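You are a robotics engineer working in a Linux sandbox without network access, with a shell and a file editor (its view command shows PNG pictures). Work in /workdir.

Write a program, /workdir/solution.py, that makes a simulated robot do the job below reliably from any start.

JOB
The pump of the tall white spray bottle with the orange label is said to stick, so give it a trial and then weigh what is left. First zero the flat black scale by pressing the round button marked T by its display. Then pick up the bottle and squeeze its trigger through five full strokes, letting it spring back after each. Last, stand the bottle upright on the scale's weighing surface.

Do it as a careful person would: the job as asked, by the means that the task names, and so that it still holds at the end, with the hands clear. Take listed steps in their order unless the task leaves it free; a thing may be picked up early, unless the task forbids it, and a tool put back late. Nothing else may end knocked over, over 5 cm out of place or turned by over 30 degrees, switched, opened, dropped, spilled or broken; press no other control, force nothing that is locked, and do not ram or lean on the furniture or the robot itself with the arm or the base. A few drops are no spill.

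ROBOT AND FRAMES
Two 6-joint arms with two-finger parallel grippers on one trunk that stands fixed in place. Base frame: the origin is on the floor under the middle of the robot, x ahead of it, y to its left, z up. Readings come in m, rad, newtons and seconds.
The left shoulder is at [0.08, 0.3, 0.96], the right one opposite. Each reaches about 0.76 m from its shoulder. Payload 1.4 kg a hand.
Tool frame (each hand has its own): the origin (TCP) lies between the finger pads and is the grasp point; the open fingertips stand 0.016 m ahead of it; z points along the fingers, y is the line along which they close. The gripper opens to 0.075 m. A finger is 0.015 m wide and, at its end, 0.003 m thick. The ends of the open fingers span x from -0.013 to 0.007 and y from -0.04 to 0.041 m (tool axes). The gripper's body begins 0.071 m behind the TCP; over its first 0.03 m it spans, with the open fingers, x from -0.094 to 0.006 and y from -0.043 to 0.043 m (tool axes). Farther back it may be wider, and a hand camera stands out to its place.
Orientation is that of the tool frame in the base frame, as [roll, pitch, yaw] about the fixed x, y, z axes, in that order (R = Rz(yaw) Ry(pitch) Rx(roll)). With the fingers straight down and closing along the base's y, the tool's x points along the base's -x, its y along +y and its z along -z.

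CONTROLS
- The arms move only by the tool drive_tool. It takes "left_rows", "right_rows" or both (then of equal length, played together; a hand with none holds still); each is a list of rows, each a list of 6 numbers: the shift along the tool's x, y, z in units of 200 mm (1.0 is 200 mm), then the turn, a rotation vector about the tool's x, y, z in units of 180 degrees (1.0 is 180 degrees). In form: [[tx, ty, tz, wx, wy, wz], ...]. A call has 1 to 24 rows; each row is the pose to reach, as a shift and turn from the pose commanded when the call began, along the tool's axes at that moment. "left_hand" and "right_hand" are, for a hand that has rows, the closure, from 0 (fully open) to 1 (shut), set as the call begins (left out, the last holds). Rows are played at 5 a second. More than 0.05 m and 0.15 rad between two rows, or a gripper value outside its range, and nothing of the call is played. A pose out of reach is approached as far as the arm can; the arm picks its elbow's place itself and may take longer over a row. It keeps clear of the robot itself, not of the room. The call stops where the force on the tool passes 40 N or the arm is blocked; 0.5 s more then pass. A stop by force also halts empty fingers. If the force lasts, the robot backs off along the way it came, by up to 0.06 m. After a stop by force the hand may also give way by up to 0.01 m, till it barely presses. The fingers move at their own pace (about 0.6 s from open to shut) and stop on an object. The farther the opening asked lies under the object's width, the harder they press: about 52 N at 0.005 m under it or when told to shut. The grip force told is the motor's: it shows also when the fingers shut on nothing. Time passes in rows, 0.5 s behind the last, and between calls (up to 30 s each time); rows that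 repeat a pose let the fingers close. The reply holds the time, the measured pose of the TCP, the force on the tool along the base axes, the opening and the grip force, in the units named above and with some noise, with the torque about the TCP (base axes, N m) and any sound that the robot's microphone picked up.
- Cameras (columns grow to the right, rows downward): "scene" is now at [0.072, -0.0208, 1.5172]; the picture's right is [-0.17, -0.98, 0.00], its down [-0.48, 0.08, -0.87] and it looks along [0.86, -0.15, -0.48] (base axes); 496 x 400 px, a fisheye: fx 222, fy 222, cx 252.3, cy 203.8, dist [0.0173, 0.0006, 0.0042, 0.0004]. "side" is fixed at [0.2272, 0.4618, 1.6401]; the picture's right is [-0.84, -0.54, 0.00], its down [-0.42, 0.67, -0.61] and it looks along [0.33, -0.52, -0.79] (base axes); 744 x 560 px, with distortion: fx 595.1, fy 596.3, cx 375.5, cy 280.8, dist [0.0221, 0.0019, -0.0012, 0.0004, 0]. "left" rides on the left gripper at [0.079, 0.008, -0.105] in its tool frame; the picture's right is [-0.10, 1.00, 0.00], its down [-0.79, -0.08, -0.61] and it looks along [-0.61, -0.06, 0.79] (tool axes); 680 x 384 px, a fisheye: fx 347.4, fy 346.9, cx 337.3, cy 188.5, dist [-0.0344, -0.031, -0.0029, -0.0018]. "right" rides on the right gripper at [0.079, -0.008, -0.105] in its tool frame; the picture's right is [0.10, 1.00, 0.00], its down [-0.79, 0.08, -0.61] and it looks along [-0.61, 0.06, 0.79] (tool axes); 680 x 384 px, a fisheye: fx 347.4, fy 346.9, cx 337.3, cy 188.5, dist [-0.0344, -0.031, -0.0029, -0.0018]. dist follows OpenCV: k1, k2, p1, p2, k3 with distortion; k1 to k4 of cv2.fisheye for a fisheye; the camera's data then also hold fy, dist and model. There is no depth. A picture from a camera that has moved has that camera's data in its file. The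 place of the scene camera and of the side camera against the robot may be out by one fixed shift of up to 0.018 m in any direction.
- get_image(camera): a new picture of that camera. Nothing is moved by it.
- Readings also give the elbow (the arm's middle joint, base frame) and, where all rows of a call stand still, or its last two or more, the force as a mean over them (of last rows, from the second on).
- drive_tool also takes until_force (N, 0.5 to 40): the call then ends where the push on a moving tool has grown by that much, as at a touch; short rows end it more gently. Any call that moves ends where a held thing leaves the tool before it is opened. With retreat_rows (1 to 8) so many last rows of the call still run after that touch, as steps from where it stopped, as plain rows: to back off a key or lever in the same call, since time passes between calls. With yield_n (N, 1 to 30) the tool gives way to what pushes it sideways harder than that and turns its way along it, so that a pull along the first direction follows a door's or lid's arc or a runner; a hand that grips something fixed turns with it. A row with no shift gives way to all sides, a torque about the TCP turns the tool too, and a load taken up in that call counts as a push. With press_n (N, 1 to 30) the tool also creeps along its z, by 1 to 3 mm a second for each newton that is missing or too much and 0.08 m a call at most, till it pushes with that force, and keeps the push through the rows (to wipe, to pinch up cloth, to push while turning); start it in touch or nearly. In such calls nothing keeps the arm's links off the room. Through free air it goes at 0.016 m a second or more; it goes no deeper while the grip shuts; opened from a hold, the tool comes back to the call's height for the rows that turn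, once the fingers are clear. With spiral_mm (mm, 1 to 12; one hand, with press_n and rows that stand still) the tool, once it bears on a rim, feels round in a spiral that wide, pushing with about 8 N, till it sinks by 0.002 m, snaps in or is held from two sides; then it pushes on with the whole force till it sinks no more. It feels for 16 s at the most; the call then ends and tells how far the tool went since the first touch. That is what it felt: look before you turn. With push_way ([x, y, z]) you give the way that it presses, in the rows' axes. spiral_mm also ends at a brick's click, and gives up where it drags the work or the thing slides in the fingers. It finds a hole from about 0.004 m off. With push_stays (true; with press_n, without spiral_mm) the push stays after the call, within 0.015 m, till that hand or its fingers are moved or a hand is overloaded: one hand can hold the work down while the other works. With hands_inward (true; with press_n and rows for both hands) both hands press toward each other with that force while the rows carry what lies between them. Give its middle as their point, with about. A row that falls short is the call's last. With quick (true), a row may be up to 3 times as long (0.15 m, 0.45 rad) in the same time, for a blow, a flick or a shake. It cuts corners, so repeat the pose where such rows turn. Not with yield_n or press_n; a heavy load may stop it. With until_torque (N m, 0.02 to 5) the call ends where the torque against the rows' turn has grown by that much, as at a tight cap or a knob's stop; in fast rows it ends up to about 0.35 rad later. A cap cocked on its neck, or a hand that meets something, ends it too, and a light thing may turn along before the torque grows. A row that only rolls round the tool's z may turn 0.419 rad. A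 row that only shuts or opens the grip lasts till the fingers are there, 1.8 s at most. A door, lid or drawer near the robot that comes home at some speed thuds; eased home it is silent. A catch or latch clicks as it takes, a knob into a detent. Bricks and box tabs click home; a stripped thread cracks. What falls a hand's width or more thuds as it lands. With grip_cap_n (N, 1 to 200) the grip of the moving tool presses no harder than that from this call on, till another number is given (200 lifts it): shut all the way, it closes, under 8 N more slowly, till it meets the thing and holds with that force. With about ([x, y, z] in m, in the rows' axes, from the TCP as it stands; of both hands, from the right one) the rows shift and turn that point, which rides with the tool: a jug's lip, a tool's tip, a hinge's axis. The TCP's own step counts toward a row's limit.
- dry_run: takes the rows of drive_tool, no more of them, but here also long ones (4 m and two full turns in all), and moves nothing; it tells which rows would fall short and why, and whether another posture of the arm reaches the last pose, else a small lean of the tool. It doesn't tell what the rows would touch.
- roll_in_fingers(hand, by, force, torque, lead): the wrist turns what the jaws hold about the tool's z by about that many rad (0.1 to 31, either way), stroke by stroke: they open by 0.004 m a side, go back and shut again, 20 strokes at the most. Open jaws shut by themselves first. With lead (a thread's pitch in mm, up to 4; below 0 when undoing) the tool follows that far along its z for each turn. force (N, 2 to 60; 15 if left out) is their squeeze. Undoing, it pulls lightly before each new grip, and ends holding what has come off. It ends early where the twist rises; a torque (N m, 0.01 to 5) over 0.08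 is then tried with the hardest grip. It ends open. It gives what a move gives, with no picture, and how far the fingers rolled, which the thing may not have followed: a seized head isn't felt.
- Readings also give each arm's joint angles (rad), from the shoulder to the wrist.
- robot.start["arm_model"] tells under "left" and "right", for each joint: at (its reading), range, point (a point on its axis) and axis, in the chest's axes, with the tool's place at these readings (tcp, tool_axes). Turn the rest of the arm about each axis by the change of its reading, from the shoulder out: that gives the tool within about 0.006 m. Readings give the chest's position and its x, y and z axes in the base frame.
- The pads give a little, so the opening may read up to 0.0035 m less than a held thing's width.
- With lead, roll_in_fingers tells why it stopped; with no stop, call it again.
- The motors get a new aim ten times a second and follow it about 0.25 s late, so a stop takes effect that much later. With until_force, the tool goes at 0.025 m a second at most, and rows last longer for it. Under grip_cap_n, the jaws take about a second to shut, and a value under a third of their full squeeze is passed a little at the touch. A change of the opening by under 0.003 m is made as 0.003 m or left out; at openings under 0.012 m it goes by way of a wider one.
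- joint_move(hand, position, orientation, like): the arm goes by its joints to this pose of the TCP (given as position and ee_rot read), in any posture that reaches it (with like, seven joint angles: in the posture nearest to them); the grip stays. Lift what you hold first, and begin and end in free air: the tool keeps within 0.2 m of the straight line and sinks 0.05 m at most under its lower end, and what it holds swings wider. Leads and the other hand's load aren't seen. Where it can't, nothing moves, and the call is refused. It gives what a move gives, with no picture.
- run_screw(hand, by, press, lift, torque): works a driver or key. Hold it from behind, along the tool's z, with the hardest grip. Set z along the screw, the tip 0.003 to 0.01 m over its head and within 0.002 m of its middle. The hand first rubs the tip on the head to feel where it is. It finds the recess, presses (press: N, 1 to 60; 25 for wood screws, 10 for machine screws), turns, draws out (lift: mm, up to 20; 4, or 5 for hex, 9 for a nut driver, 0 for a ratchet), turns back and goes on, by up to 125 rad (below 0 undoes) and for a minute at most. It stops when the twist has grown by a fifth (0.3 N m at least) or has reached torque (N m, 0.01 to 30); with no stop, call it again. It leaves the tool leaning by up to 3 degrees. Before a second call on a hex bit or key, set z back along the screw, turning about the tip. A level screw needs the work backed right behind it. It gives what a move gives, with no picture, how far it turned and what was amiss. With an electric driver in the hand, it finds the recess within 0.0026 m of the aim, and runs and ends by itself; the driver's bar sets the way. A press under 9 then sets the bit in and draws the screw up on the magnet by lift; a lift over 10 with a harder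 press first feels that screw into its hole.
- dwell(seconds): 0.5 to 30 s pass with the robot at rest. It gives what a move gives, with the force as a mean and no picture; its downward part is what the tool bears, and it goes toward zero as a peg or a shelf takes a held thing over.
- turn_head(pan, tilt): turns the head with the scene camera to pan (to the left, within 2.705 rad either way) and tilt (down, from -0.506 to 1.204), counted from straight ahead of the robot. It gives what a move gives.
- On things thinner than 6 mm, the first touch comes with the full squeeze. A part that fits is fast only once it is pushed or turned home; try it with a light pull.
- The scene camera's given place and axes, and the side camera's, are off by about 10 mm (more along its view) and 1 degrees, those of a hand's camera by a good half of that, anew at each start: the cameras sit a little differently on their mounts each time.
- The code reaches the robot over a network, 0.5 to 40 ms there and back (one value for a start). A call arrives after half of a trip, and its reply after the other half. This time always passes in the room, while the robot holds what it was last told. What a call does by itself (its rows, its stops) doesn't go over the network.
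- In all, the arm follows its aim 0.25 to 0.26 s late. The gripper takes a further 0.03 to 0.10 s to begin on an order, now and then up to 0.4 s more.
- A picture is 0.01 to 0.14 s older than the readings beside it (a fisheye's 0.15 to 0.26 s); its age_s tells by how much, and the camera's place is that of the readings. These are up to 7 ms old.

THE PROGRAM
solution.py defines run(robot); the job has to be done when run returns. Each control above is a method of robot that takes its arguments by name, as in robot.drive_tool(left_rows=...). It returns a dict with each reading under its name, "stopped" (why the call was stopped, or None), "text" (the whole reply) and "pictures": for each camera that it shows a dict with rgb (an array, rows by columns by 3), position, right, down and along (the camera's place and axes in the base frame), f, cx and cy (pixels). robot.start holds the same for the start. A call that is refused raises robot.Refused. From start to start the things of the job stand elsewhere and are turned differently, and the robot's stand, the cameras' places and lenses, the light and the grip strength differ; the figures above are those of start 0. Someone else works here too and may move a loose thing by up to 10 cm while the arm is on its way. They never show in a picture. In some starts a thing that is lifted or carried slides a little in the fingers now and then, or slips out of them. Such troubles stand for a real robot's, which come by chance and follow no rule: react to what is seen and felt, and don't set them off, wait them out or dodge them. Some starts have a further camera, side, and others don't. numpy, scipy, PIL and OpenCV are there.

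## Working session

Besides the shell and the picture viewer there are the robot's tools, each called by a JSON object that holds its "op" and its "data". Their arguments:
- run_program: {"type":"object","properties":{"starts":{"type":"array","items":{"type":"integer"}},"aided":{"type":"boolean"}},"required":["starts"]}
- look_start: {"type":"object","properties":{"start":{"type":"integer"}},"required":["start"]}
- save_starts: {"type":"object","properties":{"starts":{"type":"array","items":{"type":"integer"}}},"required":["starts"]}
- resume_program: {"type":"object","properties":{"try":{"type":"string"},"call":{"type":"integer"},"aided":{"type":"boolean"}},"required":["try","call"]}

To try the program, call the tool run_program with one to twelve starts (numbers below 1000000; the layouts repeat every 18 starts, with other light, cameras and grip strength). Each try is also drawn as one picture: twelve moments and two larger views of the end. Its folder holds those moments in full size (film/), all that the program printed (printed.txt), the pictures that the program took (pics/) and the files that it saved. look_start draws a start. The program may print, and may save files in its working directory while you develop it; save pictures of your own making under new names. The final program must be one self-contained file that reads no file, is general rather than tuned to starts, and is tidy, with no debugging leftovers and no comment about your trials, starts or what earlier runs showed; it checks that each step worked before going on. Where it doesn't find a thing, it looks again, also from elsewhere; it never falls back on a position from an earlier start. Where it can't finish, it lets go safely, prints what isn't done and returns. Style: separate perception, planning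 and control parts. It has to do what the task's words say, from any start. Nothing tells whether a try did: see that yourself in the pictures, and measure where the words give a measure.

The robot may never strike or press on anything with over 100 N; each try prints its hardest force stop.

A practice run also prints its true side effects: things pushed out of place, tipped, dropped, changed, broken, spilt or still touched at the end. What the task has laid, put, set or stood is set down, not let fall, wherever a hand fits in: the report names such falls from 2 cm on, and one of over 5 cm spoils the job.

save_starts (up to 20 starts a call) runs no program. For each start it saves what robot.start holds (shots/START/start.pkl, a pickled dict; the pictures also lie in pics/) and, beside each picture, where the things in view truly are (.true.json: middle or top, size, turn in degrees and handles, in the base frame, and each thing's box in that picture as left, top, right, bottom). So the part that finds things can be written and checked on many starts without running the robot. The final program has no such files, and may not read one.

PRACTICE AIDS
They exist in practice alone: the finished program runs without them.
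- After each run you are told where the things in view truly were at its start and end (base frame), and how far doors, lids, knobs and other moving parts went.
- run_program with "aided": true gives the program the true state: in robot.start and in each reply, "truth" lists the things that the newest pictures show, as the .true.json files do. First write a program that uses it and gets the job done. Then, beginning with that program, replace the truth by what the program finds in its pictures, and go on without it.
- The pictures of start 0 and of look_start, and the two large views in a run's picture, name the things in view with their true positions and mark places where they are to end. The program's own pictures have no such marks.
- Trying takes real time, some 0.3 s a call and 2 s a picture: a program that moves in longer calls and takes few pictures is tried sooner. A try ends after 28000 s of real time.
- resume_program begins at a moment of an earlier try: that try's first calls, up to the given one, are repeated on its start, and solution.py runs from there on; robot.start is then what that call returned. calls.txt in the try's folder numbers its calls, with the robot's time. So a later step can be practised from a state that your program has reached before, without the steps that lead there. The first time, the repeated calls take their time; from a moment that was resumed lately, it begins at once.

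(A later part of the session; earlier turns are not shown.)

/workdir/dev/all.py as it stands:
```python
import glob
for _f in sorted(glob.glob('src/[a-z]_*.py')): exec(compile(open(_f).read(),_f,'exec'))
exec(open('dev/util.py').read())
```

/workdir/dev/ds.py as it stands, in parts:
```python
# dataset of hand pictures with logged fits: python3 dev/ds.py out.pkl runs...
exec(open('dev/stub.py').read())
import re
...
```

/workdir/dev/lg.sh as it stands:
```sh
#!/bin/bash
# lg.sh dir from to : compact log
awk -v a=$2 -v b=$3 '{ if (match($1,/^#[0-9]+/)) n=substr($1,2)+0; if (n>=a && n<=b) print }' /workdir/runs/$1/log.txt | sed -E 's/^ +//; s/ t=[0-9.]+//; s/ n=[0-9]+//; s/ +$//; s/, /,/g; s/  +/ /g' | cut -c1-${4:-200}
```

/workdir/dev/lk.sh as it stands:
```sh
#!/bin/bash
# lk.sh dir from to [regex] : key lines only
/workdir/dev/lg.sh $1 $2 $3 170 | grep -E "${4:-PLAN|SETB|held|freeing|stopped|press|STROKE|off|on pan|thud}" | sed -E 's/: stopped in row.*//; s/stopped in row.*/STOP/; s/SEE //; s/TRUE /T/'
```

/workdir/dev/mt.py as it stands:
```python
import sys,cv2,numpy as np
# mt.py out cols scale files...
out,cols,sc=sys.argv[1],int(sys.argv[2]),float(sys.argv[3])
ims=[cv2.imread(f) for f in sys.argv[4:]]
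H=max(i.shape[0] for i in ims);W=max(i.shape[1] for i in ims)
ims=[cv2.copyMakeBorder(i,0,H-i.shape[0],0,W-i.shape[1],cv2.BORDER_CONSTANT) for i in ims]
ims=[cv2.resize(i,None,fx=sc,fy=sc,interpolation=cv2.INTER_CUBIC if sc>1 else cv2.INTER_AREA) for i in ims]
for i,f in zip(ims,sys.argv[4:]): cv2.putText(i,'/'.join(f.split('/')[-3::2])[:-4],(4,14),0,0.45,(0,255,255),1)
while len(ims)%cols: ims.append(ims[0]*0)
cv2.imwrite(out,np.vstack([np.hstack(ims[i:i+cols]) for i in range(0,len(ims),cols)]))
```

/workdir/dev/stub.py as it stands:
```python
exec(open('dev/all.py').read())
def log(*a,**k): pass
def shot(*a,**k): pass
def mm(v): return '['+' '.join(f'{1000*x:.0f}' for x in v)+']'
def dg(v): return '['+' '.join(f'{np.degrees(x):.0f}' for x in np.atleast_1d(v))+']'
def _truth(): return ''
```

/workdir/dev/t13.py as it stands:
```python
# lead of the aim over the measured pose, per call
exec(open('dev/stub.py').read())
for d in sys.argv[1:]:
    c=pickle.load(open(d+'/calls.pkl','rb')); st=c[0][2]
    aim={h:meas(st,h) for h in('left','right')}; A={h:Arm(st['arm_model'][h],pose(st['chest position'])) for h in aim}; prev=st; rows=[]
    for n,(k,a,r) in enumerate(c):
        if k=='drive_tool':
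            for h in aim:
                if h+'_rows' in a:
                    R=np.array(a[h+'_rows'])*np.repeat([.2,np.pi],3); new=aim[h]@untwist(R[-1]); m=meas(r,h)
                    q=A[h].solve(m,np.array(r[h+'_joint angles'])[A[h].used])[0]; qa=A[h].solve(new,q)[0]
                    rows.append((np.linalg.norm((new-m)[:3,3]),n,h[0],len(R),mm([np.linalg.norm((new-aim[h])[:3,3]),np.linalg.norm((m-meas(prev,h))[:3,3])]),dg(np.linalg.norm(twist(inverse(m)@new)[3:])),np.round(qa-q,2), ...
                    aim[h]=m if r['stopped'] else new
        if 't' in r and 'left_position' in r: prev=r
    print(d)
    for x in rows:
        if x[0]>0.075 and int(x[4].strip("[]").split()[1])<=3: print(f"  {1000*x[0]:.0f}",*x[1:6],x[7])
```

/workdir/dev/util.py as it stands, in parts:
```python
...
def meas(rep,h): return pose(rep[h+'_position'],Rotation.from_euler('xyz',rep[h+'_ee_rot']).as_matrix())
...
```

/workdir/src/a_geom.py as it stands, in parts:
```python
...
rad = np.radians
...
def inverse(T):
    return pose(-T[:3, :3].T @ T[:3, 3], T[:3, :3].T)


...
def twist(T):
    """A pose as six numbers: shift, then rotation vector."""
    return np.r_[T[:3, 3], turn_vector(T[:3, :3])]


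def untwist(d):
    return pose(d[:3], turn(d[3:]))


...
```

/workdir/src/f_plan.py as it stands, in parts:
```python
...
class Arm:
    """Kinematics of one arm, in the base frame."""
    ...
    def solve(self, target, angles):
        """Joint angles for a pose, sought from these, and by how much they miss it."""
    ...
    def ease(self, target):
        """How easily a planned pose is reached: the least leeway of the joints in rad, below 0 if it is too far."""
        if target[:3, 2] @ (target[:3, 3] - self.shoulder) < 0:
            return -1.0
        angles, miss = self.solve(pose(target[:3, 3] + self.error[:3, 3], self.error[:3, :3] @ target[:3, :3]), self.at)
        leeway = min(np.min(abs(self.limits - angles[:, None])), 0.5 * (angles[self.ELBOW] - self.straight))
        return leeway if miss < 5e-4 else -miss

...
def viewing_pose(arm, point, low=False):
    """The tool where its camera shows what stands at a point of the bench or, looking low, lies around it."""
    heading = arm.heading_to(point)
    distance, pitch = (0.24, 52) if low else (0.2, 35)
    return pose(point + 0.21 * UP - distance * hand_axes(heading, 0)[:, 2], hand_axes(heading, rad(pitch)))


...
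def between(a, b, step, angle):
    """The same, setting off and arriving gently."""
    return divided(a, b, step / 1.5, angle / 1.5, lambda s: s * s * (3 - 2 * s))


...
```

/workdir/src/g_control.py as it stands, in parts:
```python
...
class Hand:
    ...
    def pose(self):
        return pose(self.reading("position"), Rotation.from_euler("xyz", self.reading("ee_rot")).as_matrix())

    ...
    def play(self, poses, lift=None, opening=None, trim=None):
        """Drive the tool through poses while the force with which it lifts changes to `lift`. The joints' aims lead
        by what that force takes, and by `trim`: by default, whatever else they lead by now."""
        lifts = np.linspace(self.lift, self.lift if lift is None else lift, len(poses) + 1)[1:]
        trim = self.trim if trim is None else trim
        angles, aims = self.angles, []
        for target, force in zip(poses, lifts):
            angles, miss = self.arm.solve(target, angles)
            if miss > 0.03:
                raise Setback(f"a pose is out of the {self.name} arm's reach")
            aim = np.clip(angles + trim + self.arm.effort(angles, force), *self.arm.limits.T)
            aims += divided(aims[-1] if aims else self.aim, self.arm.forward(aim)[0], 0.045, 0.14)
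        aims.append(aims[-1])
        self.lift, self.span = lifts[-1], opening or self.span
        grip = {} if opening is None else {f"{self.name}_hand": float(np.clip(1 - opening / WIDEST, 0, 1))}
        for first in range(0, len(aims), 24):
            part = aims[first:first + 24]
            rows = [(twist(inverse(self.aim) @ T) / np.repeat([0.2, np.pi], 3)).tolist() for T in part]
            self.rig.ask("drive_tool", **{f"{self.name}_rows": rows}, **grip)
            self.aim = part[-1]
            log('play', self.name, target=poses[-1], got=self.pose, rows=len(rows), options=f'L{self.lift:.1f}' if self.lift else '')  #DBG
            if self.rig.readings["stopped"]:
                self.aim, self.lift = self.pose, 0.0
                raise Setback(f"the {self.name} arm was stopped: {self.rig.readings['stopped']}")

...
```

{"op": "run_program", "data": {"starts": [109,110,111,114,120,125], "aided": true}}

```text
start 109: the program ran to its end; ended at 1378 s after 433 calls; force stops 0; side effects: none; picture: runs/011_start109/film.png
truly, at the start (base frame, m): parts scale tare button middle [0.579, 0.045, 0.879], slid to -0.0 (shut 0.0, open 0.002); spray bottle middle [0.634, -0.199, 0.995], turned -106.0 degrees; spray bottle trigger middle [0.644, -0.163, 1.085], turned to -0.0 degrees (shut 0.0, open 20.0); parts scale pan top [0.683, 0.1, 0.878], turned -90.0 degrees; big nut middle [0.6, 0.48, 0.864], turned -50.0 degrees; long bolt middle [0.641, 0.531, 0.865], turned 20.0 degrees; parts scale middle [0.665, 0.1, 0.869], turned -90.0 degrees; big nut middle [0.692, 0.505, 0.864], turned -70.0 degrees; big nut middle [0.71, 0.485, 0.864], turned -90.0 degrees; long bolt middle [0.697, 0.568, 0.865], turned -138.0 degrees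; wire brush middle [0.806, 0.27, 0.88], turned -88.0 degrees; long bolt middle [0.748, 0.518, 0.865], turned -98.0 degrees; left workbench drawer middle [0.779, 0.369, 0.735], slid to 0.0 (shut 0.0, open 0.544); right workbench drawer middle [0.779, -0.369, 0.735], slid to 0.0 (shut 0.0, open 0.544); vice jaw middle [0.535, 0.7, 0.93], slid to 0.0 (shut 0.0, open 0.08); cross screwdriver middle [0.825, -0.38, 0.875], turned 98.0 degrees
truly, at the end (base frame, m): parts scale tare button middle [0.579, 0.045, 0.879], slid to -0.0 (shut 0.0, open 0.002); spray bottle middle [0.691, 0.102, 1.013], turned 161.0 degrees; spray bottle trigger middle [0.725, 0.09, 1.103], turned to -0.0 degrees (shut 0.0, open 20.0); parts scale pan top [0.683, 0.1, 0.878], turned -90.0 degrees; big nut middle [0.6, 0.48, 0.864], turned -50.0 degrees; long bolt middle [0.641, 0.531, 0.865], turned 20.0 degrees; parts scale middle [0.665, 0.1, 0.869], turned -90.0 degrees; vice screw bar middle [0.46, 0.7, 0.906], turned to 0.0 degrees (shut 0.0, open 200.0); big nut middle [0.692, 0.505, 0.864], turned -70.0 degrees
truly, parts that move: parts scale tare button slides from 0 (shut) to 2 (open) mm: -0 at the start, -0 to 2 on the way, -0 at the end; spray bottle trigger turns from 0 (shut) to 20 (open) degrees: -0 at the start, -0 to 20 on the way, -0 at the end; left workbench drawer slides from 0 (shut) to 544 (open) mm: 0 at the start, 0 to 0 on the way, 0 at the end; right workbench drawer slides from 0 (shut) to 544 (open) mm: 0 at the start, 0 to 0 on the way, 0 at the end; vice jaw slides from 0 (shut) to 80 (open) mm: 0 at the start, 0 to 0 on the way, 0 at the end; vice screw bar turns from 0 (shut) to 200 (open) degrees: 0 at the start, 0 to 0 on the way, 0 at the end; started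 nail slides from 0 (shut) to 24 (open) mm: 0 at the start, 0 to 0 on the way, 0 at the end; started screw turns from 0 (shut) to 1656 (open) degrees: 0 at the start, 0 to 0 on the way, 0 at the end
Setback: the left arm was stopped: stopped in row 3 (left hand): the arm was blocked; the commanded pose is now the measured one
Setback: the scale or the bottle was not found
Setback: the scale or the bottle was not found
Setback: the scale or the bottle was not found
Setback: the scale or the bottle was not found
Setback: the scale or the bottle was not found
Setback: the scale or the bottle was not found
Setback: the scale or the bottle was not found
Setback: the scale or the bottle was not found
Setback: the scale or the bottle was not found
Setback: the scale or the bottle was not found
Not done: standing the bottle on the scale
calls 433 t=1378 cpu=833

start 110: the program ran to its end; ended at 263 s after 165 calls; force stops 0; side effects: none; picture: runs/011_start110/film.png
truly, at the start (base frame, m): parts scale tare button middle [0.529, 0.045, 0.879], slid to -0.0 (shut 0.0, open 0.002); spray bottle middle [0.611, -0.135, 0.995], turned -24.0 degrees; spray bottle trigger middle [0.577, -0.12, 1.085], turned to -0.0 degrees (shut 0.0, open 20.0); parts scale pan top [0.633, 0.1, 0.878], turned -90.0 degrees; big nut middle [0.55, 0.48, 0.864], turned -50.0 degrees; parts scale middle [0.615, 0.1, 0.869], turned -90.0 degrees; long bolt middle [0.591, 0.531, 0.865], turned 20.0 degrees; big nut middle [0.642, 0.505, 0.864], turned -70.0 degrees; big nut middle [0.66, 0.485, 0.864], turned -90.0 degrees; wire brush middle [0.756, 0.27, 0.88], turned -88.0 degrees; right workbench drawer middle [0.729, -0.369, 0.735], slid to 0.0 (shut 0.0,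 open 0.544); long bolt middle [0.647, 0.568, 0.865], turned -138.0 degrees; left workbench drawer middle [0.729, 0.369, 0.735], slid to 0.0 (shut 0.0, open 0.544); long bolt middle [0.698, 0.518, 0.865], turned -98.0 degrees; cross screwdriver middle [0.775, -0.38, 0.875], turned 98.0 degrees; vice screw bar middle [0.41, 0.7, 0.906], turned to 0.0 degrees (shut 0.0, open 200.0)
truly, at the end (base frame, m): parts scale tare button middle [0.529, 0.045, 0.879], slid to -0.0 (shut 0.0, open 0.002); spray bottle middle [0.636, 0.105, 1.013], turned 160.0 degrees; spray bottle trigger middle [0.67, 0.093, 1.103], turned to -0.0 degrees (shut 0.0, open 20.0); parts scale pan top [0.633, 0.1, 0.878], turned -90.0 degrees; big nut middle [0.55, 0.48, 0.864], turned -50.0 degrees; parts scale middle [0.615, 0.1, 0.869], turned -90.0 degrees; long bolt middle [0.591, 0.531, 0.865], turned 20.0 degrees; big nut middle [0.642, 0.505, 0.864], turned -70.0 degrees; big nut middle [0.66, 0.485, 0.864], turned -90.0 degrees; vice screw bar middle [0.41, 0.7, 0.906], turned to 0.0 degrees (shut 0.0, open 200.0)
truly, parts that move: parts scale tare button slides from 0 (shut) to 2 (open) mm: -0 at the start, -0 to 2 on the way, -0 at the end; spray bottle trigger turns from 0 (shut) to 20 (open) degrees: -0 at the start, -0 to 20 on the way, -0 at the end; right workbench drawer slides from 0 (shut) to 544 (open) mm: 0 at the start, 0 to 0 on the way, 0 at the end; left workbench drawer slides from 0 (shut) to 544 (open) mm: 0 at the start, 0 to 0 on the way, 0 at the end; vice screw bar turns from 0 (shut) to 200 (open) degrees: 0 at the start, 0 to 0 on the way, 0 at the end; vice jaw slides from 0 (shut) to 80 (open) mm: 0 at the start, 0 to 0 on the way, 0 at the end; bracket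 bolt turns from 0 (shut) to 200 (open) degrees: 0 at the start, 0 to 0 on the way, 0 at the end; started nail slides from 0 (shut) to 24 (open) mm: 0 at the start, 0 to 0 on the way, 0 at the end
Done.
calls 165 t=263 cpu=63

start 111: the program ran to its end; ended at 357 s after 219 calls; force stops 0; side effects: none; picture: runs/011_start111/film.png
truly, at the start (base frame, m): parts scale tare button middle [0.579, 0.095, 0.879], slid to -0.0 (shut 0.0, open 0.002); spray bottle middle [0.614, -0.205, 0.995], turned 176.0 degrees; spray bottle trigger middle [0.651, -0.208, 1.085], turned to -0.0 degrees (shut 0.0, open 20.0); parts scale pan top [0.683, 0.15, 0.878], turned -90.0 degrees; big nut middle [0.6, 0.53, 0.864], turned -50.0 degrees; parts scale middle [0.665, 0.15, 0.869], turned -90.0 degrees; long bolt middle [0.641, 0.581, 0.865], turned 20.0 degrees; big nut middle [0.692, 0.555, 0.864], turned -70.0 degrees; big nut middle [0.71, 0.535, 0.864], turned -90.0 degrees; wire brush middle [0.806, 0.32, 0.88], turned -88.0 degrees; right workbench drawer middle [0.779, -0.319, 0.735], slid to 0.0 (shut 0.0, open 0.544); left workbench drawer middle [0.779, 0.419, 0.735], slid to 0.0 (shut 0.0, open 0.544); cross screwdriver middle [0.825, -0.33, 0.875], turned 98.0 degrees; long bolt middle [0.697, 0.618, 0.865], turned -138.0 degrees; long bolt middle [0.748, 0.568, 0.865], turned -98.0 degrees
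truly, at the end (base frame, m): parts scale tare button middle [0.579, 0.095, 0.879], slid to -0.0 (shut 0.0, open 0.002); spray bottle middle [0.69, 0.152, 1.013], turned 171.0 degrees; spray bottle trigger middle [0.726, 0.146, 1.103], turned to -0.0 degrees (shut 0.0, open 20.0); parts scale pan top [0.683, 0.15, 0.878], turned -90.0 degrees; big nut middle [0.6, 0.53, 0.864], turned -50.0 degrees; parts scale middle [0.665, 0.15, 0.869], turned -90.0 degrees
truly, parts that move: parts scale tare button slides from 0 (shut) to 2 (open) mm: -0 at the start, -0 to 2 on the way, -0 at the end; spray bottle trigger turns from 0 (shut) to 20 (open) degrees: -0 at the start, -0 to 20 on the way, -0 at the end; right workbench drawer slides from 0 (shut) to 544 (open) mm: 0 at the start, 0 to 0 on the way, 0 at the end; left workbench drawer slides from 0 (shut) to 544 (open) mm: 0 at the start, 0 to 0 on the way, 0 at the end; started nail slides from 0 (shut) to 24 (open) mm: 0 at the start, 0 to 0 on the way, 0 at the end; bracket bolt turns from 0 (shut) to 200 (open) degrees: 0 at the start, 0 to 0 on the way, 0 at the end; started screw turns from 0 (shut) to 1656 (open) degrees: 0 at the start, 0 to 0 on the way, 0 at the end; ultrasonic bath timer knob turns from 0 (shut) to 270 (open) degrees: 0 at the start, 0 to 0 on the way, 0 at the end
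Setback: the right arm was stopped: stopped in row 4 (right hand): the held thing left the tool; the commanded pose is now the measured one
Setback: the left arm was stopped: stopped in row 2 (left hand): the held thing left the tool; the commanded pose is now the measured one
Done.
calls 219 t=357 cpu=103

start 114: the program ran to its end; ended at 235 s after 158 calls; force stops 0; side effects: none; picture: runs/011_start114/film.png
truly, at the start (base frame, m): parts scale tare button middle [0.529, -0.005, 0.879], slid to -0.0 (shut 0.0, open 0.002); spray bottle middle [0.643, -0.188, 0.995], turned 151.0 degrees; spray bottle trigger middle [0.675, -0.206, 1.085], turned to -0.0 degrees (shut 0.0, open 20.0); parts scale pan top [0.633, 0.05, 0.878], turned -90.0 degrees; long bolt middle [0.591, 0.481, 0.865], turned 20.0 degrees; big nut middle [0.66, 0.435, 0.864], turned -90.0 degrees; long bolt middle [0.647, 0.518, 0.865], turned -138.0 degrees; parts scale middle [0.615, 0.05, 0.869], turned -90.0 degrees; long bolt middle [0.698, 0.468, 0.865], turned -98.0 degrees; vice jaw middle [0.485, 0.65, 0.93], slid to 0.0 (shut 0.0, open 0.08); left workbench drawer middle [0.729, 0.319, 0.735], slid to 0.0 (shut 0.0, open 0.544); wire brush middle [0.756, 0.22, 0.88], turned -88.0 degrees; right workbench drawer middle [0.729, -0.419, 0.735], slid to 0.0 (shut 0.0, open 0.544); long bolt middle [0.732, 0.498, 0.865], turned -76.0 degrees; hammer middle [0.798, -0.14, 0.876], turned -93.0 degrees; cross screwdriver middle [0.775, -0.43, 0.875], turned 98.0 degrees
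truly, at the end (base frame, m): parts scale tare button middle [0.529, -0.005, 0.879], slid to -0.0 (shut 0.0, open 0.002); spray bottle middle [0.636, 0.056, 1.013], turned 162.0 degrees; spray bottle trigger middle [0.67, 0.045, 1.103], turned to -0.0 degrees (shut 0.0, open 20.0); parts scale pan top [0.633, 0.05, 0.878], turned -90.0 degrees; big nut middle [0.55, 0.43, 0.864], turned -50.0 degrees; long bolt middle [0.591, 0.481, 0.865], turned 20.0 degrees; big nut middle [0.642, 0.455, 0.864], turned -70.0 degrees; vice jaw middle [0.485, 0.65, 0.93], slid to 0.0 (shut 0.0, open 0.08); big nut middle [0.66, 0.435, 0.864], turned -90.0 degrees; parts scale middle [0.615, 0.05, 0.869], turned -90.0 degrees; long bolt middle [0.647, 0.518, 0.865], turned -138.0 degrees; long bolt middle [0.698, 0.468, 0.865], turned -98.0 degrees
truly, parts that move: parts scale tare button slides from 0 (shut) to 2 (open) mm: -0 at the start, -0 to 2 on the way, -0 at the end; spray bottle trigger turns from 0 (shut) to 20 (open) degrees: -0 at the start, -0 to 20 on the way, -0 at the end; vice jaw slides from 0 (shut) to 80 (open) mm: 0 at the start, 0 to 0 on the way, 0 at the end; left workbench drawer slides from 0 (shut) to 544 (open) mm: 0 at the start, 0 to 0 on the way, 0 at the end; right workbench drawer slides from 0 (shut) to 544 (open) mm: 0 at the start, 0 to 0 on the way, 0 at the end; vice screw bar turns from 0 (shut) to 200 (open) degrees: 0 at the start, 0 to 0 on the way, 0 at the end; bracket bolt turns from 0 (shut) to 200 (open) degrees: 0 at the start, 0 to 0 on the way, 0 at the end; started nail slides from 0 (shut) to 24 (open) mm: 0 at the start, 0 to 0 on the way, 0 at the end
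Done.
calls 158 t=235 cpu=57

start 120: the program ran to its end; ended at 273 s after 180 calls; force stops 0; side effects: none; picture: runs/011_start120/film.png
truly, at the start (base frame, m): parts scale tare button middle [0.629, 0.045, 0.879], slid to -0.0 (shut 0.0, open 0.002); spray bottle middle [0.697, -0.187, 0.995], turned 169.0 degrees; spray bottle trigger middle [0.733, -0.195, 1.085], turned to -0.0 degrees (shut 0.0, open 20.0); parts scale pan top [0.733, 0.1, 0.878], turned -90.0 degrees; big nut middle [0.65, 0.48, 0.864], turned -50.0 degrees; long bolt middle [0.691, 0.531, 0.865], turned 20.0 degrees; parts scale middle [0.715, 0.1, 0.869], turned -90.0 degrees; big nut middle [0.742, 0.505, 0.864], turned -70.0 degrees; big nut middle [0.76, 0.485, 0.864], turned -90.0 degrees; vice screw bar middle [0.51, 0.7, 0.906], turned to 0.0 degrees (shut 0.0, open 200.0); long bolt middle [0.747, 0.568, 0.865], turned -138.0 degrees; vice jaw middle [0.585, 0.7, 0.93], slid to 0.0 (shut 0.0, open 0.08)
truly, at the end (base frame, m): parts scale tare button middle [0.629, 0.045, 0.879], slid to -0.0 (shut 0.0, open 0.002); spray bottle middle [0.741, 0.101, 1.013], turned 161.0 degrees; spray bottle trigger middle [0.775, 0.089, 1.103], turned to -0.0 degrees (shut 0.0, open 20.0); parts scale pan top [0.733, 0.1, 0.878], turned -90.0 degrees; big nut middle [0.65, 0.48, 0.864], turned -50.0 degrees
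truly, parts that move: parts scale tare button slides from 0 (shut) to 2 (open) mm: -0 at the start, -0 to 2 on the way, -0 at the end; spray bottle trigger turns from 0 (shut) to 20 (open) degrees: -0 at the start, -0 to 20 on the way, -0 at the end; vice screw bar turns from 0 (shut) to 200 (open) degrees: 0 at the start, 0 to 0 on the way, 0 at the end; vice jaw slides from 0 (shut) to 80 (open) mm: 0 at the start, 0 to 0 on the way, 0 at the end; bracket bolt turns from 0 (shut) to 200 (open) degrees: 0 at the start, 0 to 0 on the way, 0 at the end; left workbench drawer slides from 0 (shut) to 544 (open) mm: 0 at the start, 0 to 0 on the way, 0 at the end; started nail slides from 0 (shut) to 24 (open) mm: 0 at the start, 0 to 0 on the way, 0 at the end; started screw turns from 0 (shut) to 1656 (open) degrees: 0 at the start, 0 to 0 on the way, 0 at the end
Setback: the left arm was stopped: stopped in row 4 (left hand): the held thing left the tool; the commanded pose is now the measured one
Done.
calls 180 t=273 cpu=62

start 125: the program ran to its end; ended at 222 s after 137 calls; force stops 0; side effects: none; picture: runs/011_start125/film.png
truly, at the start (base frame, m): parts scale tare button middle [0.629, 0.045, 0.879], slid to -0.0 (shut 0.0, open 0.002); spray bottle middle [0.725, -0.04, 0.995], turned -175.0 degrees; spray bottle trigger middle [0.762, -0.037, 1.085], turned to -0.0 degrees (shut 0.0, open 20.0); parts scale pan top [0.733, 0.1, 0.878], turned -90.0 degrees; big nut middle [0.65, 0.48, 0.864], turned -50.0 degrees; long bolt middle [0.691, 0.531, 0.865], turned 20.0 degrees; parts scale middle [0.715, 0.1, 0.869], turned -90.0 degrees; big nut middle [0.742, 0.505, 0.864], turned -70.0 degrees; big nut middle [0.76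, 0.485, 0.864], turned -90.0 degrees; vice screw bar middle [0.51, 0.7, 0.906], turned to 0.0 degrees (shut 0.0, open 200.0); vice jaw middle [0.585, 0.7, 0.93], slid to 0.0 (shut 0.0, open 0.08); long bolt middle [0.747, 0.568, 0.865], turned -138.0 degrees
truly, at the end (base frame, m): parts scale tare button middle [0.629, 0.045, 0.879], slid to -0.0 (shut 0.0, open 0.002); spray bottle middle [0.736, 0.104, 1.013], turned 163.0 degrees; spray bottle trigger middle [0.771, 0.093, 1.103], turned to -0.0 degrees (shut 0.0, open 20.0); parts scale pan top [0.733, 0.1, 0.878], turned -90.0 degrees; big nut middle [0.65, 0.48, 0.864], turned -50.0 degrees
truly, parts that move: parts scale tare button slides from 0 (shut) to 2 (open) mm: -0 at the start, -0 to 2 on the way, -0 at the end; spray bottle trigger turns from 0 (shut) to 20 (open) degrees: -0 at the start, -0 to 20 on the way, -0 at the end; vice screw bar turns from 0 (shut) to 200 (open) degrees: 0 at the start, 0 to 0 on the way, 0 at the end; vice jaw slides from 0 (shut) to 80 (open) mm: 0 at the start, 0 to 0 on the way, 0 at the end; bracket bolt turns from 0 (shut) to 200 (open) degrees: 0 at the start, 0 to 0 on the way, 0 at the end; started nail slides from 0 (shut) to 24 (open) mm: 0 at the start, 0 to 0 on the way, 0 at the end; left workbench drawer slides from 0 (shut) to 544 (open) mm: 0 at the start, 0 to 0 on the way, 0 at the end; started screw turns from 0 (shut) to 1656 (open) degrees: 0 at the start, 0 to 0 on the way, 0 at the end
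Setback: a pose is out of the right arm's reach
Done.
calls 137 t=222 cpu=58
```

```bash
cd /workdir; n=$(grep -m1 SETBACK runs/011_start109/log.txt | sed 's/#//; s/ .*//'); dev/lg.sh 011_start109 $((n-7)) $((n+22)) 140; for s in 111 120 125; do echo == $s; dev/lk.sh 011_start$s 0 999 'PLAN|SETB|stopped|thud' | cut -c1-110; done
```

```text
#76 SEE bottle m=0.35 s=222 [618 -81 1078] up[-3 5] h[-24] TRUE [628 -82] y-21 t0 f0
#76 held [-5 1 251][0 -0 -0] TRUE [628 -82] y-21 t0 f0
#77 l p=[612 -73 1131] e=[1 1 3][-0 -0 0] Fz=-4 o=23.9 L4.0
#78 l p=[612 -74 1132] e=[1 0 4][-0 -0 -0] Fz=-6 o=23.9 L5.5
#79 l p=[612 -74 1133] e=[1 0 4][-0 -0 0] Fz=-8 o=23.9 L7.0
#80 l p=[612 -73 1134] e=[1 0 6][-1 -0 0] Fz=-8 o=23.9 L8.5
#81 l p=[612 -74 1141] e=[0 0 13][-2 -1 -0] Fz=-9 o=23.9 L10.0
#82 l p=[611 -73 1153] e=[-0 0 25][-3 -3 -0] Fz=-10 o=23.9 L11.5
#83 l p=[614 -75 1131] e=[3 -1 -22][1 2 0] Fz=-2 o=23.9 L11.5 stopped in row 3 (left hand): the arm was blocked; the commanded pose is now t
#83 SETBACK the left arm was stopped: stopped in row 3 (left hand): the arm was blocked; the commanded pose is now the measured one
#84 l p=[614 -75 1131] e=[2 -2 -7][1 1 0] Fz=-1 o=23.9
#85 l p=[614 -74 1131] e=[2 -1 -6][0 0 0] Fz=-1 o=23.9
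#86 l p=[613 -73 1132] e=[1 0 -6][0 0 0] Fz=-2 o=23.9
#87 l p=[616 -75 1128] e=[4 -2 -2][0 0 0] Fz=1 o=23.9 L-2.0
#88 l p=[616 -75 1128] e=[0 -0 -0][0 0 -0] Fz=0 o=74.7 L-2.0
#89 l p=[514 -31 1078] e=[6 -3 -22][1 2 -0] Fz=-0 o=74.7
#90 l p=[321 296 1029] e=[-9 -4 -21][-2 -0 0] Fz=-1 o=74.7
#92 SEE scenescale m=0.76 s=215 [602 31 875] up[-0 0] h[-1]
#92 SEE scenebottle m=0.31 s=91 [644 -93 1056] up[0 -0] h[-20] TRUE [626 -79] y-21 t0 f0
#93 r p=[454 -166 1065] e=[-2 -5 -0][-0 0 -1] Fz=-3 o=74.7
#94 SEE bottle m=0.52 s=507 [628 -83 1073] up[-1 -2] h[-24] TRUE [626 -79] y-21 t0 f0
#94 PLAN left 0.96 grasp[0 0 -10] place[640 -90 856] standNone
#95 r p=[335 -296 1053] e=[5 4 3][0 -1 1] Fz=2 o=74.7
#96 l p=[482 26 1079] e=[3 5 13][1 -2 1] Fz=-2 o=74.7
#97 SEE bottle m=0.34 s=311 [618 -85 1082] up[1 5] h[-22] TRUE [626 -79] y-21 t0 f0
#98 l p=[511 -47 1113] e=[7 -10 3][1 -0 -1] Fz=2 o=74.7
#99 SEE bottle m=0.41 s=188 [612 -86 1082] up[-2 5] h[-23] TRUE [626 -79] y-21 t0 f0
#100 l p=[550 -58 1118] e=[-2 -0 -1][-0 -0 0] Fz=0 o=74.7
#101 SEE bottle m=0.42 s=227 [618 -82 1082] up[-1 4] h[-23] TRUE [626 -79] y-21 t0 f0
#102 l p=[558 -54 1121] e=[-0 0 1][-0 -0 0] Fz=-0 o=74.7
#103 SEE bottle m=0.39 s=223 [616 -82 1082] up[-3 5] h[-23] TRUE [626 -79] y-21 t0 f0
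#104 l p=[587 -66 1127] e=[0 0 1][0 0 -0] Fz=-2 o=74.7
#105 SEE bottle m=0.38 s=272 [616 -79 1079] up[-3 5] h[-24] TRUE [626 -79] y-21 t0 f0
== 111
#29 PLAN right 0.79 grasp[0 0 -10] place[635 -10 858] stand[7 191][-3]
#51 r p=[597 -209 1224] e=[-15 -3 109][5 -18 0] Fz=0 o=0.0 L10.0 STOP
#51 SETBACK the right arm was stopped
#58 PLAN right 0.79 grasp[0 0 -10] place[635 -15 857] stand[1 184][-12]
#91 PLAN left 0.97 grasp[0 0 -10] place[635 -15 858] standNone
#111 PLAN pump [620 5 858][-39]
#112 l p=[595 -7 1256] e=[-20 14 109][-10 -14 -0] Fz=-0 o=0.0 L7.6 STOP
#112 SETBACK the left arm was stopped
#119 PLAN left 0.97 grasp[0 0 -10] place[635 -20 856] standNone
#141 PLAN pump [620 0 856][-39]
== 120
#28 PLAN right 0.74 grasp[0 0 -10] place[660 -75 850] stand[-26 120][-22]
#66 PLAN left 0.93 grasp[0 0 -10] place[660 -70 850] standNone
#85 l p=[638 -51 1246] e=[-21 16 135][-12 -18 -0] Fz=0 o=0.0 L10.0 STOP
#85 SETBACK the left arm was stopped
#92 PLAN left 0.90 grasp[0 0 -10] place[660 -70 850] standNone
#113 PLAN pump [645 -70 850][-33]
== 125
#26 PLAN right 0.54 grasp[0 0 -10] place[695 -65 864] stand[-49 -25][-15]
#59 PLAN left 0.67 grasp[0 -10 -10] place[695 -70 861] standNone
#80 PLAN pump [680 -45 861][-40]
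#125 SETBACK a pose is out of the right arm's reach
```

```bash
cd /workdir && grep -E "scene" runs/011_start109/log.txt | awk '{print $1,$3,$4,$6,$7,$8}' | head -22 | paste -sd';' | cut -c1-900; dev/lg.sh 011_start125 120 128 130; python3 - <<'P'
import pickle,numpy as np
np.set_printoptions(suppress=True)
c=pickle.load(open('/workdir/runs/011_start109/calls.pkl','rb'))
for n in (82,83): print(np.round(np.array(c[n][1]['left_rows'])*[200,200,200,180,180,180],1).tolist(),c[n][2]['t']-c[n-1][2]['t'])
P
python3 dev/t13.py runs/011_start109 | tail -n +2 | head -8; rm -f v/a.png; f=($(ls runs/011_start109/fit_*scenescale.jpg)); python3 dev/mt.py v/a.png 2 0.85 ${f[5]} ${f[6]}
```

```text
#6 scenescale m=0.77 [602 32 875];#6 scenebottle m=0.45 [652 -216 1058];#26 scenescale m=0.76 [602 31 875];#26 scenebottle m=0.44 [652 -217 1059];#60 scenescale m=0.76 [602 31 875];#60 scenebottle m=0.32 [646 -95 1056];#92 scenescale m=0.76 [602 31 875];#92 scenebottle m=0.31 [644 -93 1056];#185 scenescale m=0.70 [601 31 876];#185 scenebottle m=0.35 [741 93 1057];#187 scenebottle m=0.15 [960 -497 1055];#188 scenebottle m=0.15 [628 -526 1055];#193 scenescale m=0.64 [601 27 873];#193 scenebottle m=0.38 [741 91 1054];#195 scenebottle m=0.15 [959 -512 1054];#196 scenebottle m=0.13 [503 -494 1053];#201 scenescale m=0.72 [601 35 877];#201 scenebottle m=0.32 [741 95 1058];#203 scenebottle m=0.17 [614 -514 1059];#206 scenebottle m=0.16 [595 123 1055];#212 scenescale m=0.66 [603 30 874];#212 scenebottle m=0.35 [743 93 1056]
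#120 r p=[690 -50 1124] e=[-1 1 0][0 -0 -0] Fz=-2 o=74.5
#121 r p=[625 -141 1105] e=[6 5 -12][-1 1 0] Fz=0 o=74.5
#122 r p=[330 -298 1054] e=[1 2 4][1 -1 1] Fz=2 o=74.5
#123 l p=[726 112 1184] e=[-3 -0 8][-0 -1 -0] Fz=-11 o=23.8 L8.1
#124 l p=[728 113 1182] e=[-2 1 6][-0 -0 0] Fz=-11 o=23.8 L8.1
#125 SEE bottle m=0.45 s=267 [734 105 1131] up[-2 7] h[-20] TRUE [743 103] y-20 t1 f51
#125 held [-4 -0 252][-10 2 2] TRUE [743 103] y-20 t1 f51
#125 SETBACK a pose is out of the right arm's reach
#126 l p=[729 113 1161] e=[0 1 6][-0 -0 -0] Fz=-5 o=23.8 L8.1
#127 l p=[730 111 1142] e=[1 -0 -5][0 1 0] Fz=3 o=23.8 L-2.0
#128 l p=[731 111 1128] e=[1 0 -14][1 2 -0] Fz=2 o=75.0 L-2.0
[[-6.8, -0.5, 1.6, 0.0, -1.1, -0.2], [-13.7, -1.0, 3.1, 0.1, -2.1, -0.5], [-20.5, -1.5, 4.5, 0.1, -3.2, -0.7], [-20.5, -1.5, 4.5, 0.1, -3.2, -0.7]] 1.3999999999999773
[[0.2, -0.3, 2.3, -0.1, 2.0, 0.7], [0.6, -0.6, 4.5, -0.2, 4.1, 1.5], [0.6, -0.6, 4.5, -0.2, 4.1, 1.5]] 1.6000000000000227
  87 79 l 4 [21 1] [14] 
  107 80 l 4 [21 2] [17] 
  89 119 l 4 [21 1] [14] 
  115 122 l 3 [7 1] [16] 
```

View /workdir/v/a.png

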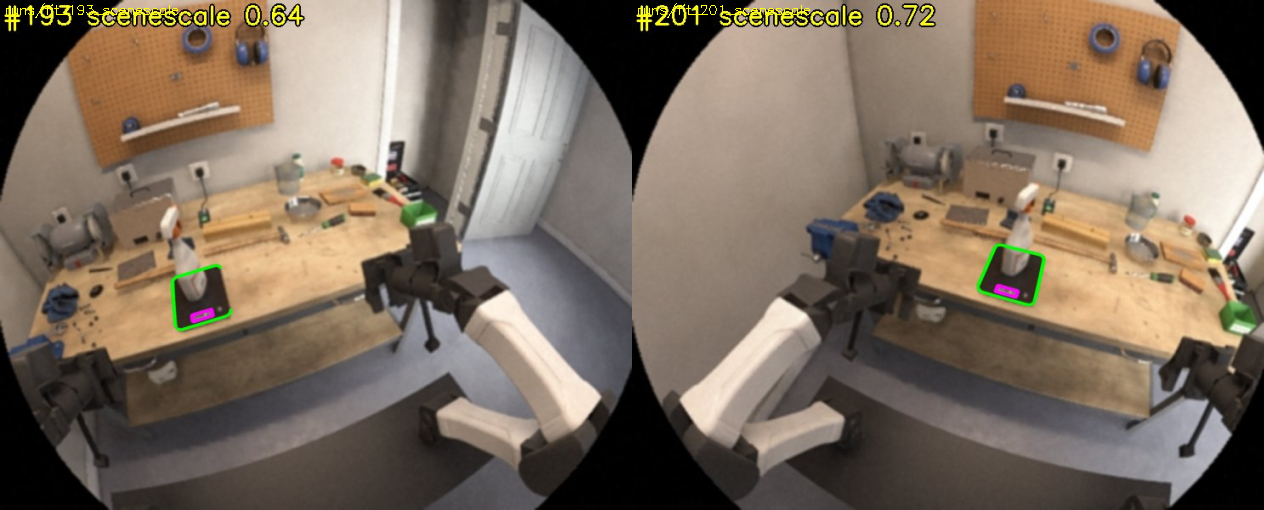

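```bash
cd /workdir && grep -E "^#(186|194|202) " runs/011_start109/log.txt | cut -c1-120; cat > dev/t15.py <<'P'
exec(open('dev/stub.py').read())
out=[]
for d in sys.argv[1:]:
    c=pickle.load(open(d+'/calls.pkl','rb')); st=c[0][2]
    aim={h:meas(st,h) for h in('left','right')}; prev=st
    for n,(k,a,r) in enumerate(c):
        if k=='drive_tool':
            for h in aim:
                if h+'_rows' in a:
                    R=np.array(a[h+'_rows'])*np.repeat([.2,np.pi],3); new=aim[h]@untwist(R[-1]); m=meas(r,h); p=meas(prev,h)
                    lead=twist(inverse(m)@new); lead0=twist(inverse(p)@new); mv=twist(inverse(p)@m); bl='blocked' in (r['stopped'] or '')
                    if (np.linalg.norm(lead[3:])>rad(14) and np.linalg.norm(mv[:3])<.012 and R[-1][4]>rad(.5)) or bl:
                        out.append(f"{d[5:]} #{n} rows{len(R)} cmd{mm(R[-1][:3])}{dg(R[-1][3:])} moved{mm(mv[:3])}{dg(mv[3:])} before{mm([np.linalg.norm(lead0[:3])])}{dg(np.linalg.norm(lead0[3:]))} dt{r['t']-prev['t']:.1f} {'BLOCKED' if bl else ''}")
                    aim[h]=m if r['stopped'] else new
        if 't' in r and 'left_position' in r: prev=r
print('\n'.join(out))
P
python3 dev/t15.py runs/01[01]_start* runs/009_start[078] | sed 's/_start/s/' | cut -c1-110
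```

```text
#186 l p=[550 157 1082] e=[0 5 15][0 -2 0] Fz=-3 o=74.4  
#194 l p=[549 154 1073] e=[-1 3 8][0 -1 1] Fz=-4 o=74.4  
#202 l p=[548 157 1076] e=[-2 3 9][0 -0 1] Fz=-4 o=74.4  
010s13 #107 rows2 cmd[-7 -0 2][-1 2 2] moved[-8 -0 1][-0 1 2] before[101][13] dt1.0 
010s13 #111 rows2 cmd[8 2 -3][0 1 -0] moved[3 1 -1][-0 0 -0] before[111][17] dt1.0 
010s13 #156 rows3 cmd[12 -8 0][-3 1 -0] moved[9 -6 2][-3 1 1] before[96][16] dt2.1 
010s13 #160 rows3 cmd[14 -4 -5][-0 1 -0] moved[9 -4 -1][-0 1 -0] before[90][16] dt2.0 
010s4 #54 rows2 cmd[-9 -2 4][0 2 1] moved[-4 -1 2][0 2 1] before[96][14] dt0.9 
010s4 #165 rows2 cmd[9 -5 3][0 1 -0] moved[7 -5 3][0 1 -0] before[101][16] dt0.9 
010s4 #203 rows2 cmd[7 2 -4][0 1 1] moved[6 2 -4][0 1 0] before[108][13] dt1.0 
010s7 #50 rows2 cmd[-8 1 8][1 2 -1] moved[9 0 1][0 3 -1] before[108][15] dt1.4 BLOCKED
010s7 #182 rows3 cmd[16 7 -5][-2 3 -2] moved[8 7 -2][-2 2 -2] before[106][16] dt2.2 
010s7 #183 rows2 cmd[8 1 -3][-0 2 -0] moved[8 1 -1][-0 2 -0] before[105][16] dt0.9 
011s109 #83 rows3 cmd[1 -1 5][-0 4 1] moved[22 2 -4][-0 7 2] before[131][16] dt1.6 BLOCKED
011s109 #122 rows3 cmd[-0 -2 6][-0 4 1] moved[0 -1 1][0 4 1] before[115][12] dt1.1 
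011s109 #125 rows2 cmd[8 0 -4][0 1 0] moved[4 -1 -2][1 0 0] before[96][15] dt0.9 
011s109 #169 rows2 cmd[12 -3 1][1 1 0] moved[11 -1 4][0 0 0] before[87][15] dt0.9 
011s110 #100 rows3 cmd[-1 -2 4][0 5 0] moved[-8 -1 3][0 3 1] before[153][16] dt1.1 
011s111 #78 rows3 cmd[-1 0 4][0 4 -1] moved[-0 -0 1][0 4 -1] before[113][14] dt1.1 
011s111 #110 rows2 cmd[-9 -1 5][-0 2 1] moved[-4 -1 3][-0 1 1] before[116][15] dt0.9 
011s111 #140 rows3 cmd[-2 -1 5][-0 4 2] moved[-2 -2 3][0 2 1] before[126][16] dt1.1 
011s111 #143 rows2 cmd[7 -1 -5][0 1 -1] moved[9 -1 -5][0 1 -1] before[107][17] dt0.9 
011s114 #60 rows3 cmd[-6 1 1][1 3 -3] moved[-8 0 0][1 2 -2] before[97][12] dt1.2 
011s114 #97 rows3 cmd[-1 -1 2][-1 3 3] moved[-1 -0 1][-0 2 2] before[115][14] dt1.1 
011s120 #53 rows3 cmd[-3 1 4][0 4 -2] moved[-3 0 1][0 3 -2] before[127][15] dt1.1 
011s120 #112 rows3 cmd[-2 -1 6][-0 4 1] moved[-6 -1 3][0 3 1] before[147][17] dt1.2 
011s120 #168 rows3 cmd[14 2 -2][-1 1 -0] moved[11 2 1][-1 1 -0] before[98][16] dt1.9 
011s125 #49 rows2 cmd[5 1 -5][-0 1 -0] moved[2 0 -6][0 0 -0] before[97][15] dt0.9 
011s125 #79 rows3 cmd[-1 -2 7][-0 4 1] moved[-9 -2 5][0 3 0] before[145][17] dt1.1 
011s125 #124 rows2 cmd[8 2 -0][-0 1 0] moved[2 2 0][-0 0 0] before[111][17] dt0.9 
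009s0 #164 rows3 cmd[15 -1 -1][0 2 -0] moved[4 -2 -1][1 1 -0] before[95][15] dt1.1 
009s0 #165 rows2 cmd[11 1 0][-0 1 -0] moved[6 -0 -1][0 1 -0] before[88][14] dt0.9 
009s0 #260 rows2 cmd[9 0 -1][-0 2 -0] moved[3 0 -2][-0 1 -0] before[107][15] dt1.0 
009s7 #120 rows4 cmd[30 1 -1][0 5 0] moved[4 1 -6][0 2 0] before[108][15] dt1.3 
009s7 #191 rows3 cmd[18 0 0][-0 2 -0] moved[11 0 2][-0 1 -0] before[91][15] dt1.1 
009s7 #289 rows3 cmd[16 1 -2][0 1 -1] moved[11 2 0][-0 1 -0] before[87][15] dt1.1 
009s7 #294 rows2 cmd[8 -0 -1][0 1 -0] moved[6 -0 -0][0 1 0] before[125][18] dt0.9 
009s7 #340 rows3 cmd[8 -10 -9][1 2 5] moved[1 -8 -8][1 1 5] before[129][19] dt1.4 
009s7 #341 rows2 cmd[9 -4 -2][0 2 1] moved[4 -5 -1][0 1 1] before[119][18] dt0.9 
009s8 #121 rows3 cmd[17 1 -1][-0 3 0] moved[12 -0 -1][0 2 -0] before[92][14] dt1.3 
009s8 #166 rows3 cmd[22 -2 0][1 1 -0] moved[3 -2 1][1 -0 -0] before[100][17] dt1.4 
```

```bash
cd /workdir && grep -m2 scenescale runs/011_start125/log.txt | cut -c1-90; cat > /tmp/t.py <<'P'
exec(open('dev/stub.py').read())
c=pickle.load(open('runs/011_start125/calls.pkl','rb')); st=c[0][2]; r=c[124][2]
A=Arm(st['arm_model']['right'],pose(st['chest position'])); print(A.limits.T)
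P0=meas(r,'right'); q=A.solve(P0,np.array(r['right_joint angles'])[A.used])[0]
for x in (.733,.765):
    V=viewing_pose(A,np.array([x,.1,.882]),True); print(V[:3,3],A.ease(V)); a=q
    for T in between(P0,V,.04,.13):
        a,m=A.solve(T,a); print(a,round(m,4))
P
python3 /tmp/t.py | awk 'NR<5 || NR%2==0'
```

```text
#6 SEE scenescale m=0.73 s=192 [656 46 882] up[-0 -0] h[0]
#24 SEE scenescale m=0.75 s=196 [655 47 883] up[-1 -0] h[0]
[[-2.583 -1.536  0.035 -1.536  0.035 -2.059]
 [ 3.019  2.059  3.054  1.536  3.107  2.059]]
[ 0.528 -0.025  1.092] -0.026137420560779136
[ 0.016 -0.679  2.25   0.593  1.561  0.005] 0.0
[ 0.154 -0.539  2.152  0.59   1.628  0.041] 0.0
[ 0.304 -0.296  1.942  0.62   1.667  0.065] 0.0
[0.411 0.005 1.608 0.726 1.654 0.058] 0.0
[0.478 0.338 1.142 0.928 1.613 0.029] 0.0
[ 0.515  0.843  0.24   1.374  1.574 -0.003] 0.0003
[ 0.527  0.966  0.035  1.474  1.557 -0.017] 0.0261
[ 0.013 -0.68   2.251  0.592  1.56   0.005] 0.0
[ 0.138 -0.546  2.161  0.582  1.623  0.04 ] 0.0
[ 0.278 -0.312  1.966  0.599  1.666  0.066] 0.0
[ 0.38  -0.018  1.651  0.689  1.662  0.064] 0.0
[0.447 0.314 1.196 0.877 1.628 0.041] 0.0
[0.486 0.855 0.24  1.344 1.588 0.01 ] 0.0007
[ 0.506  0.655  0.72   1.052  1.562 -0.012] 0.0331
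```

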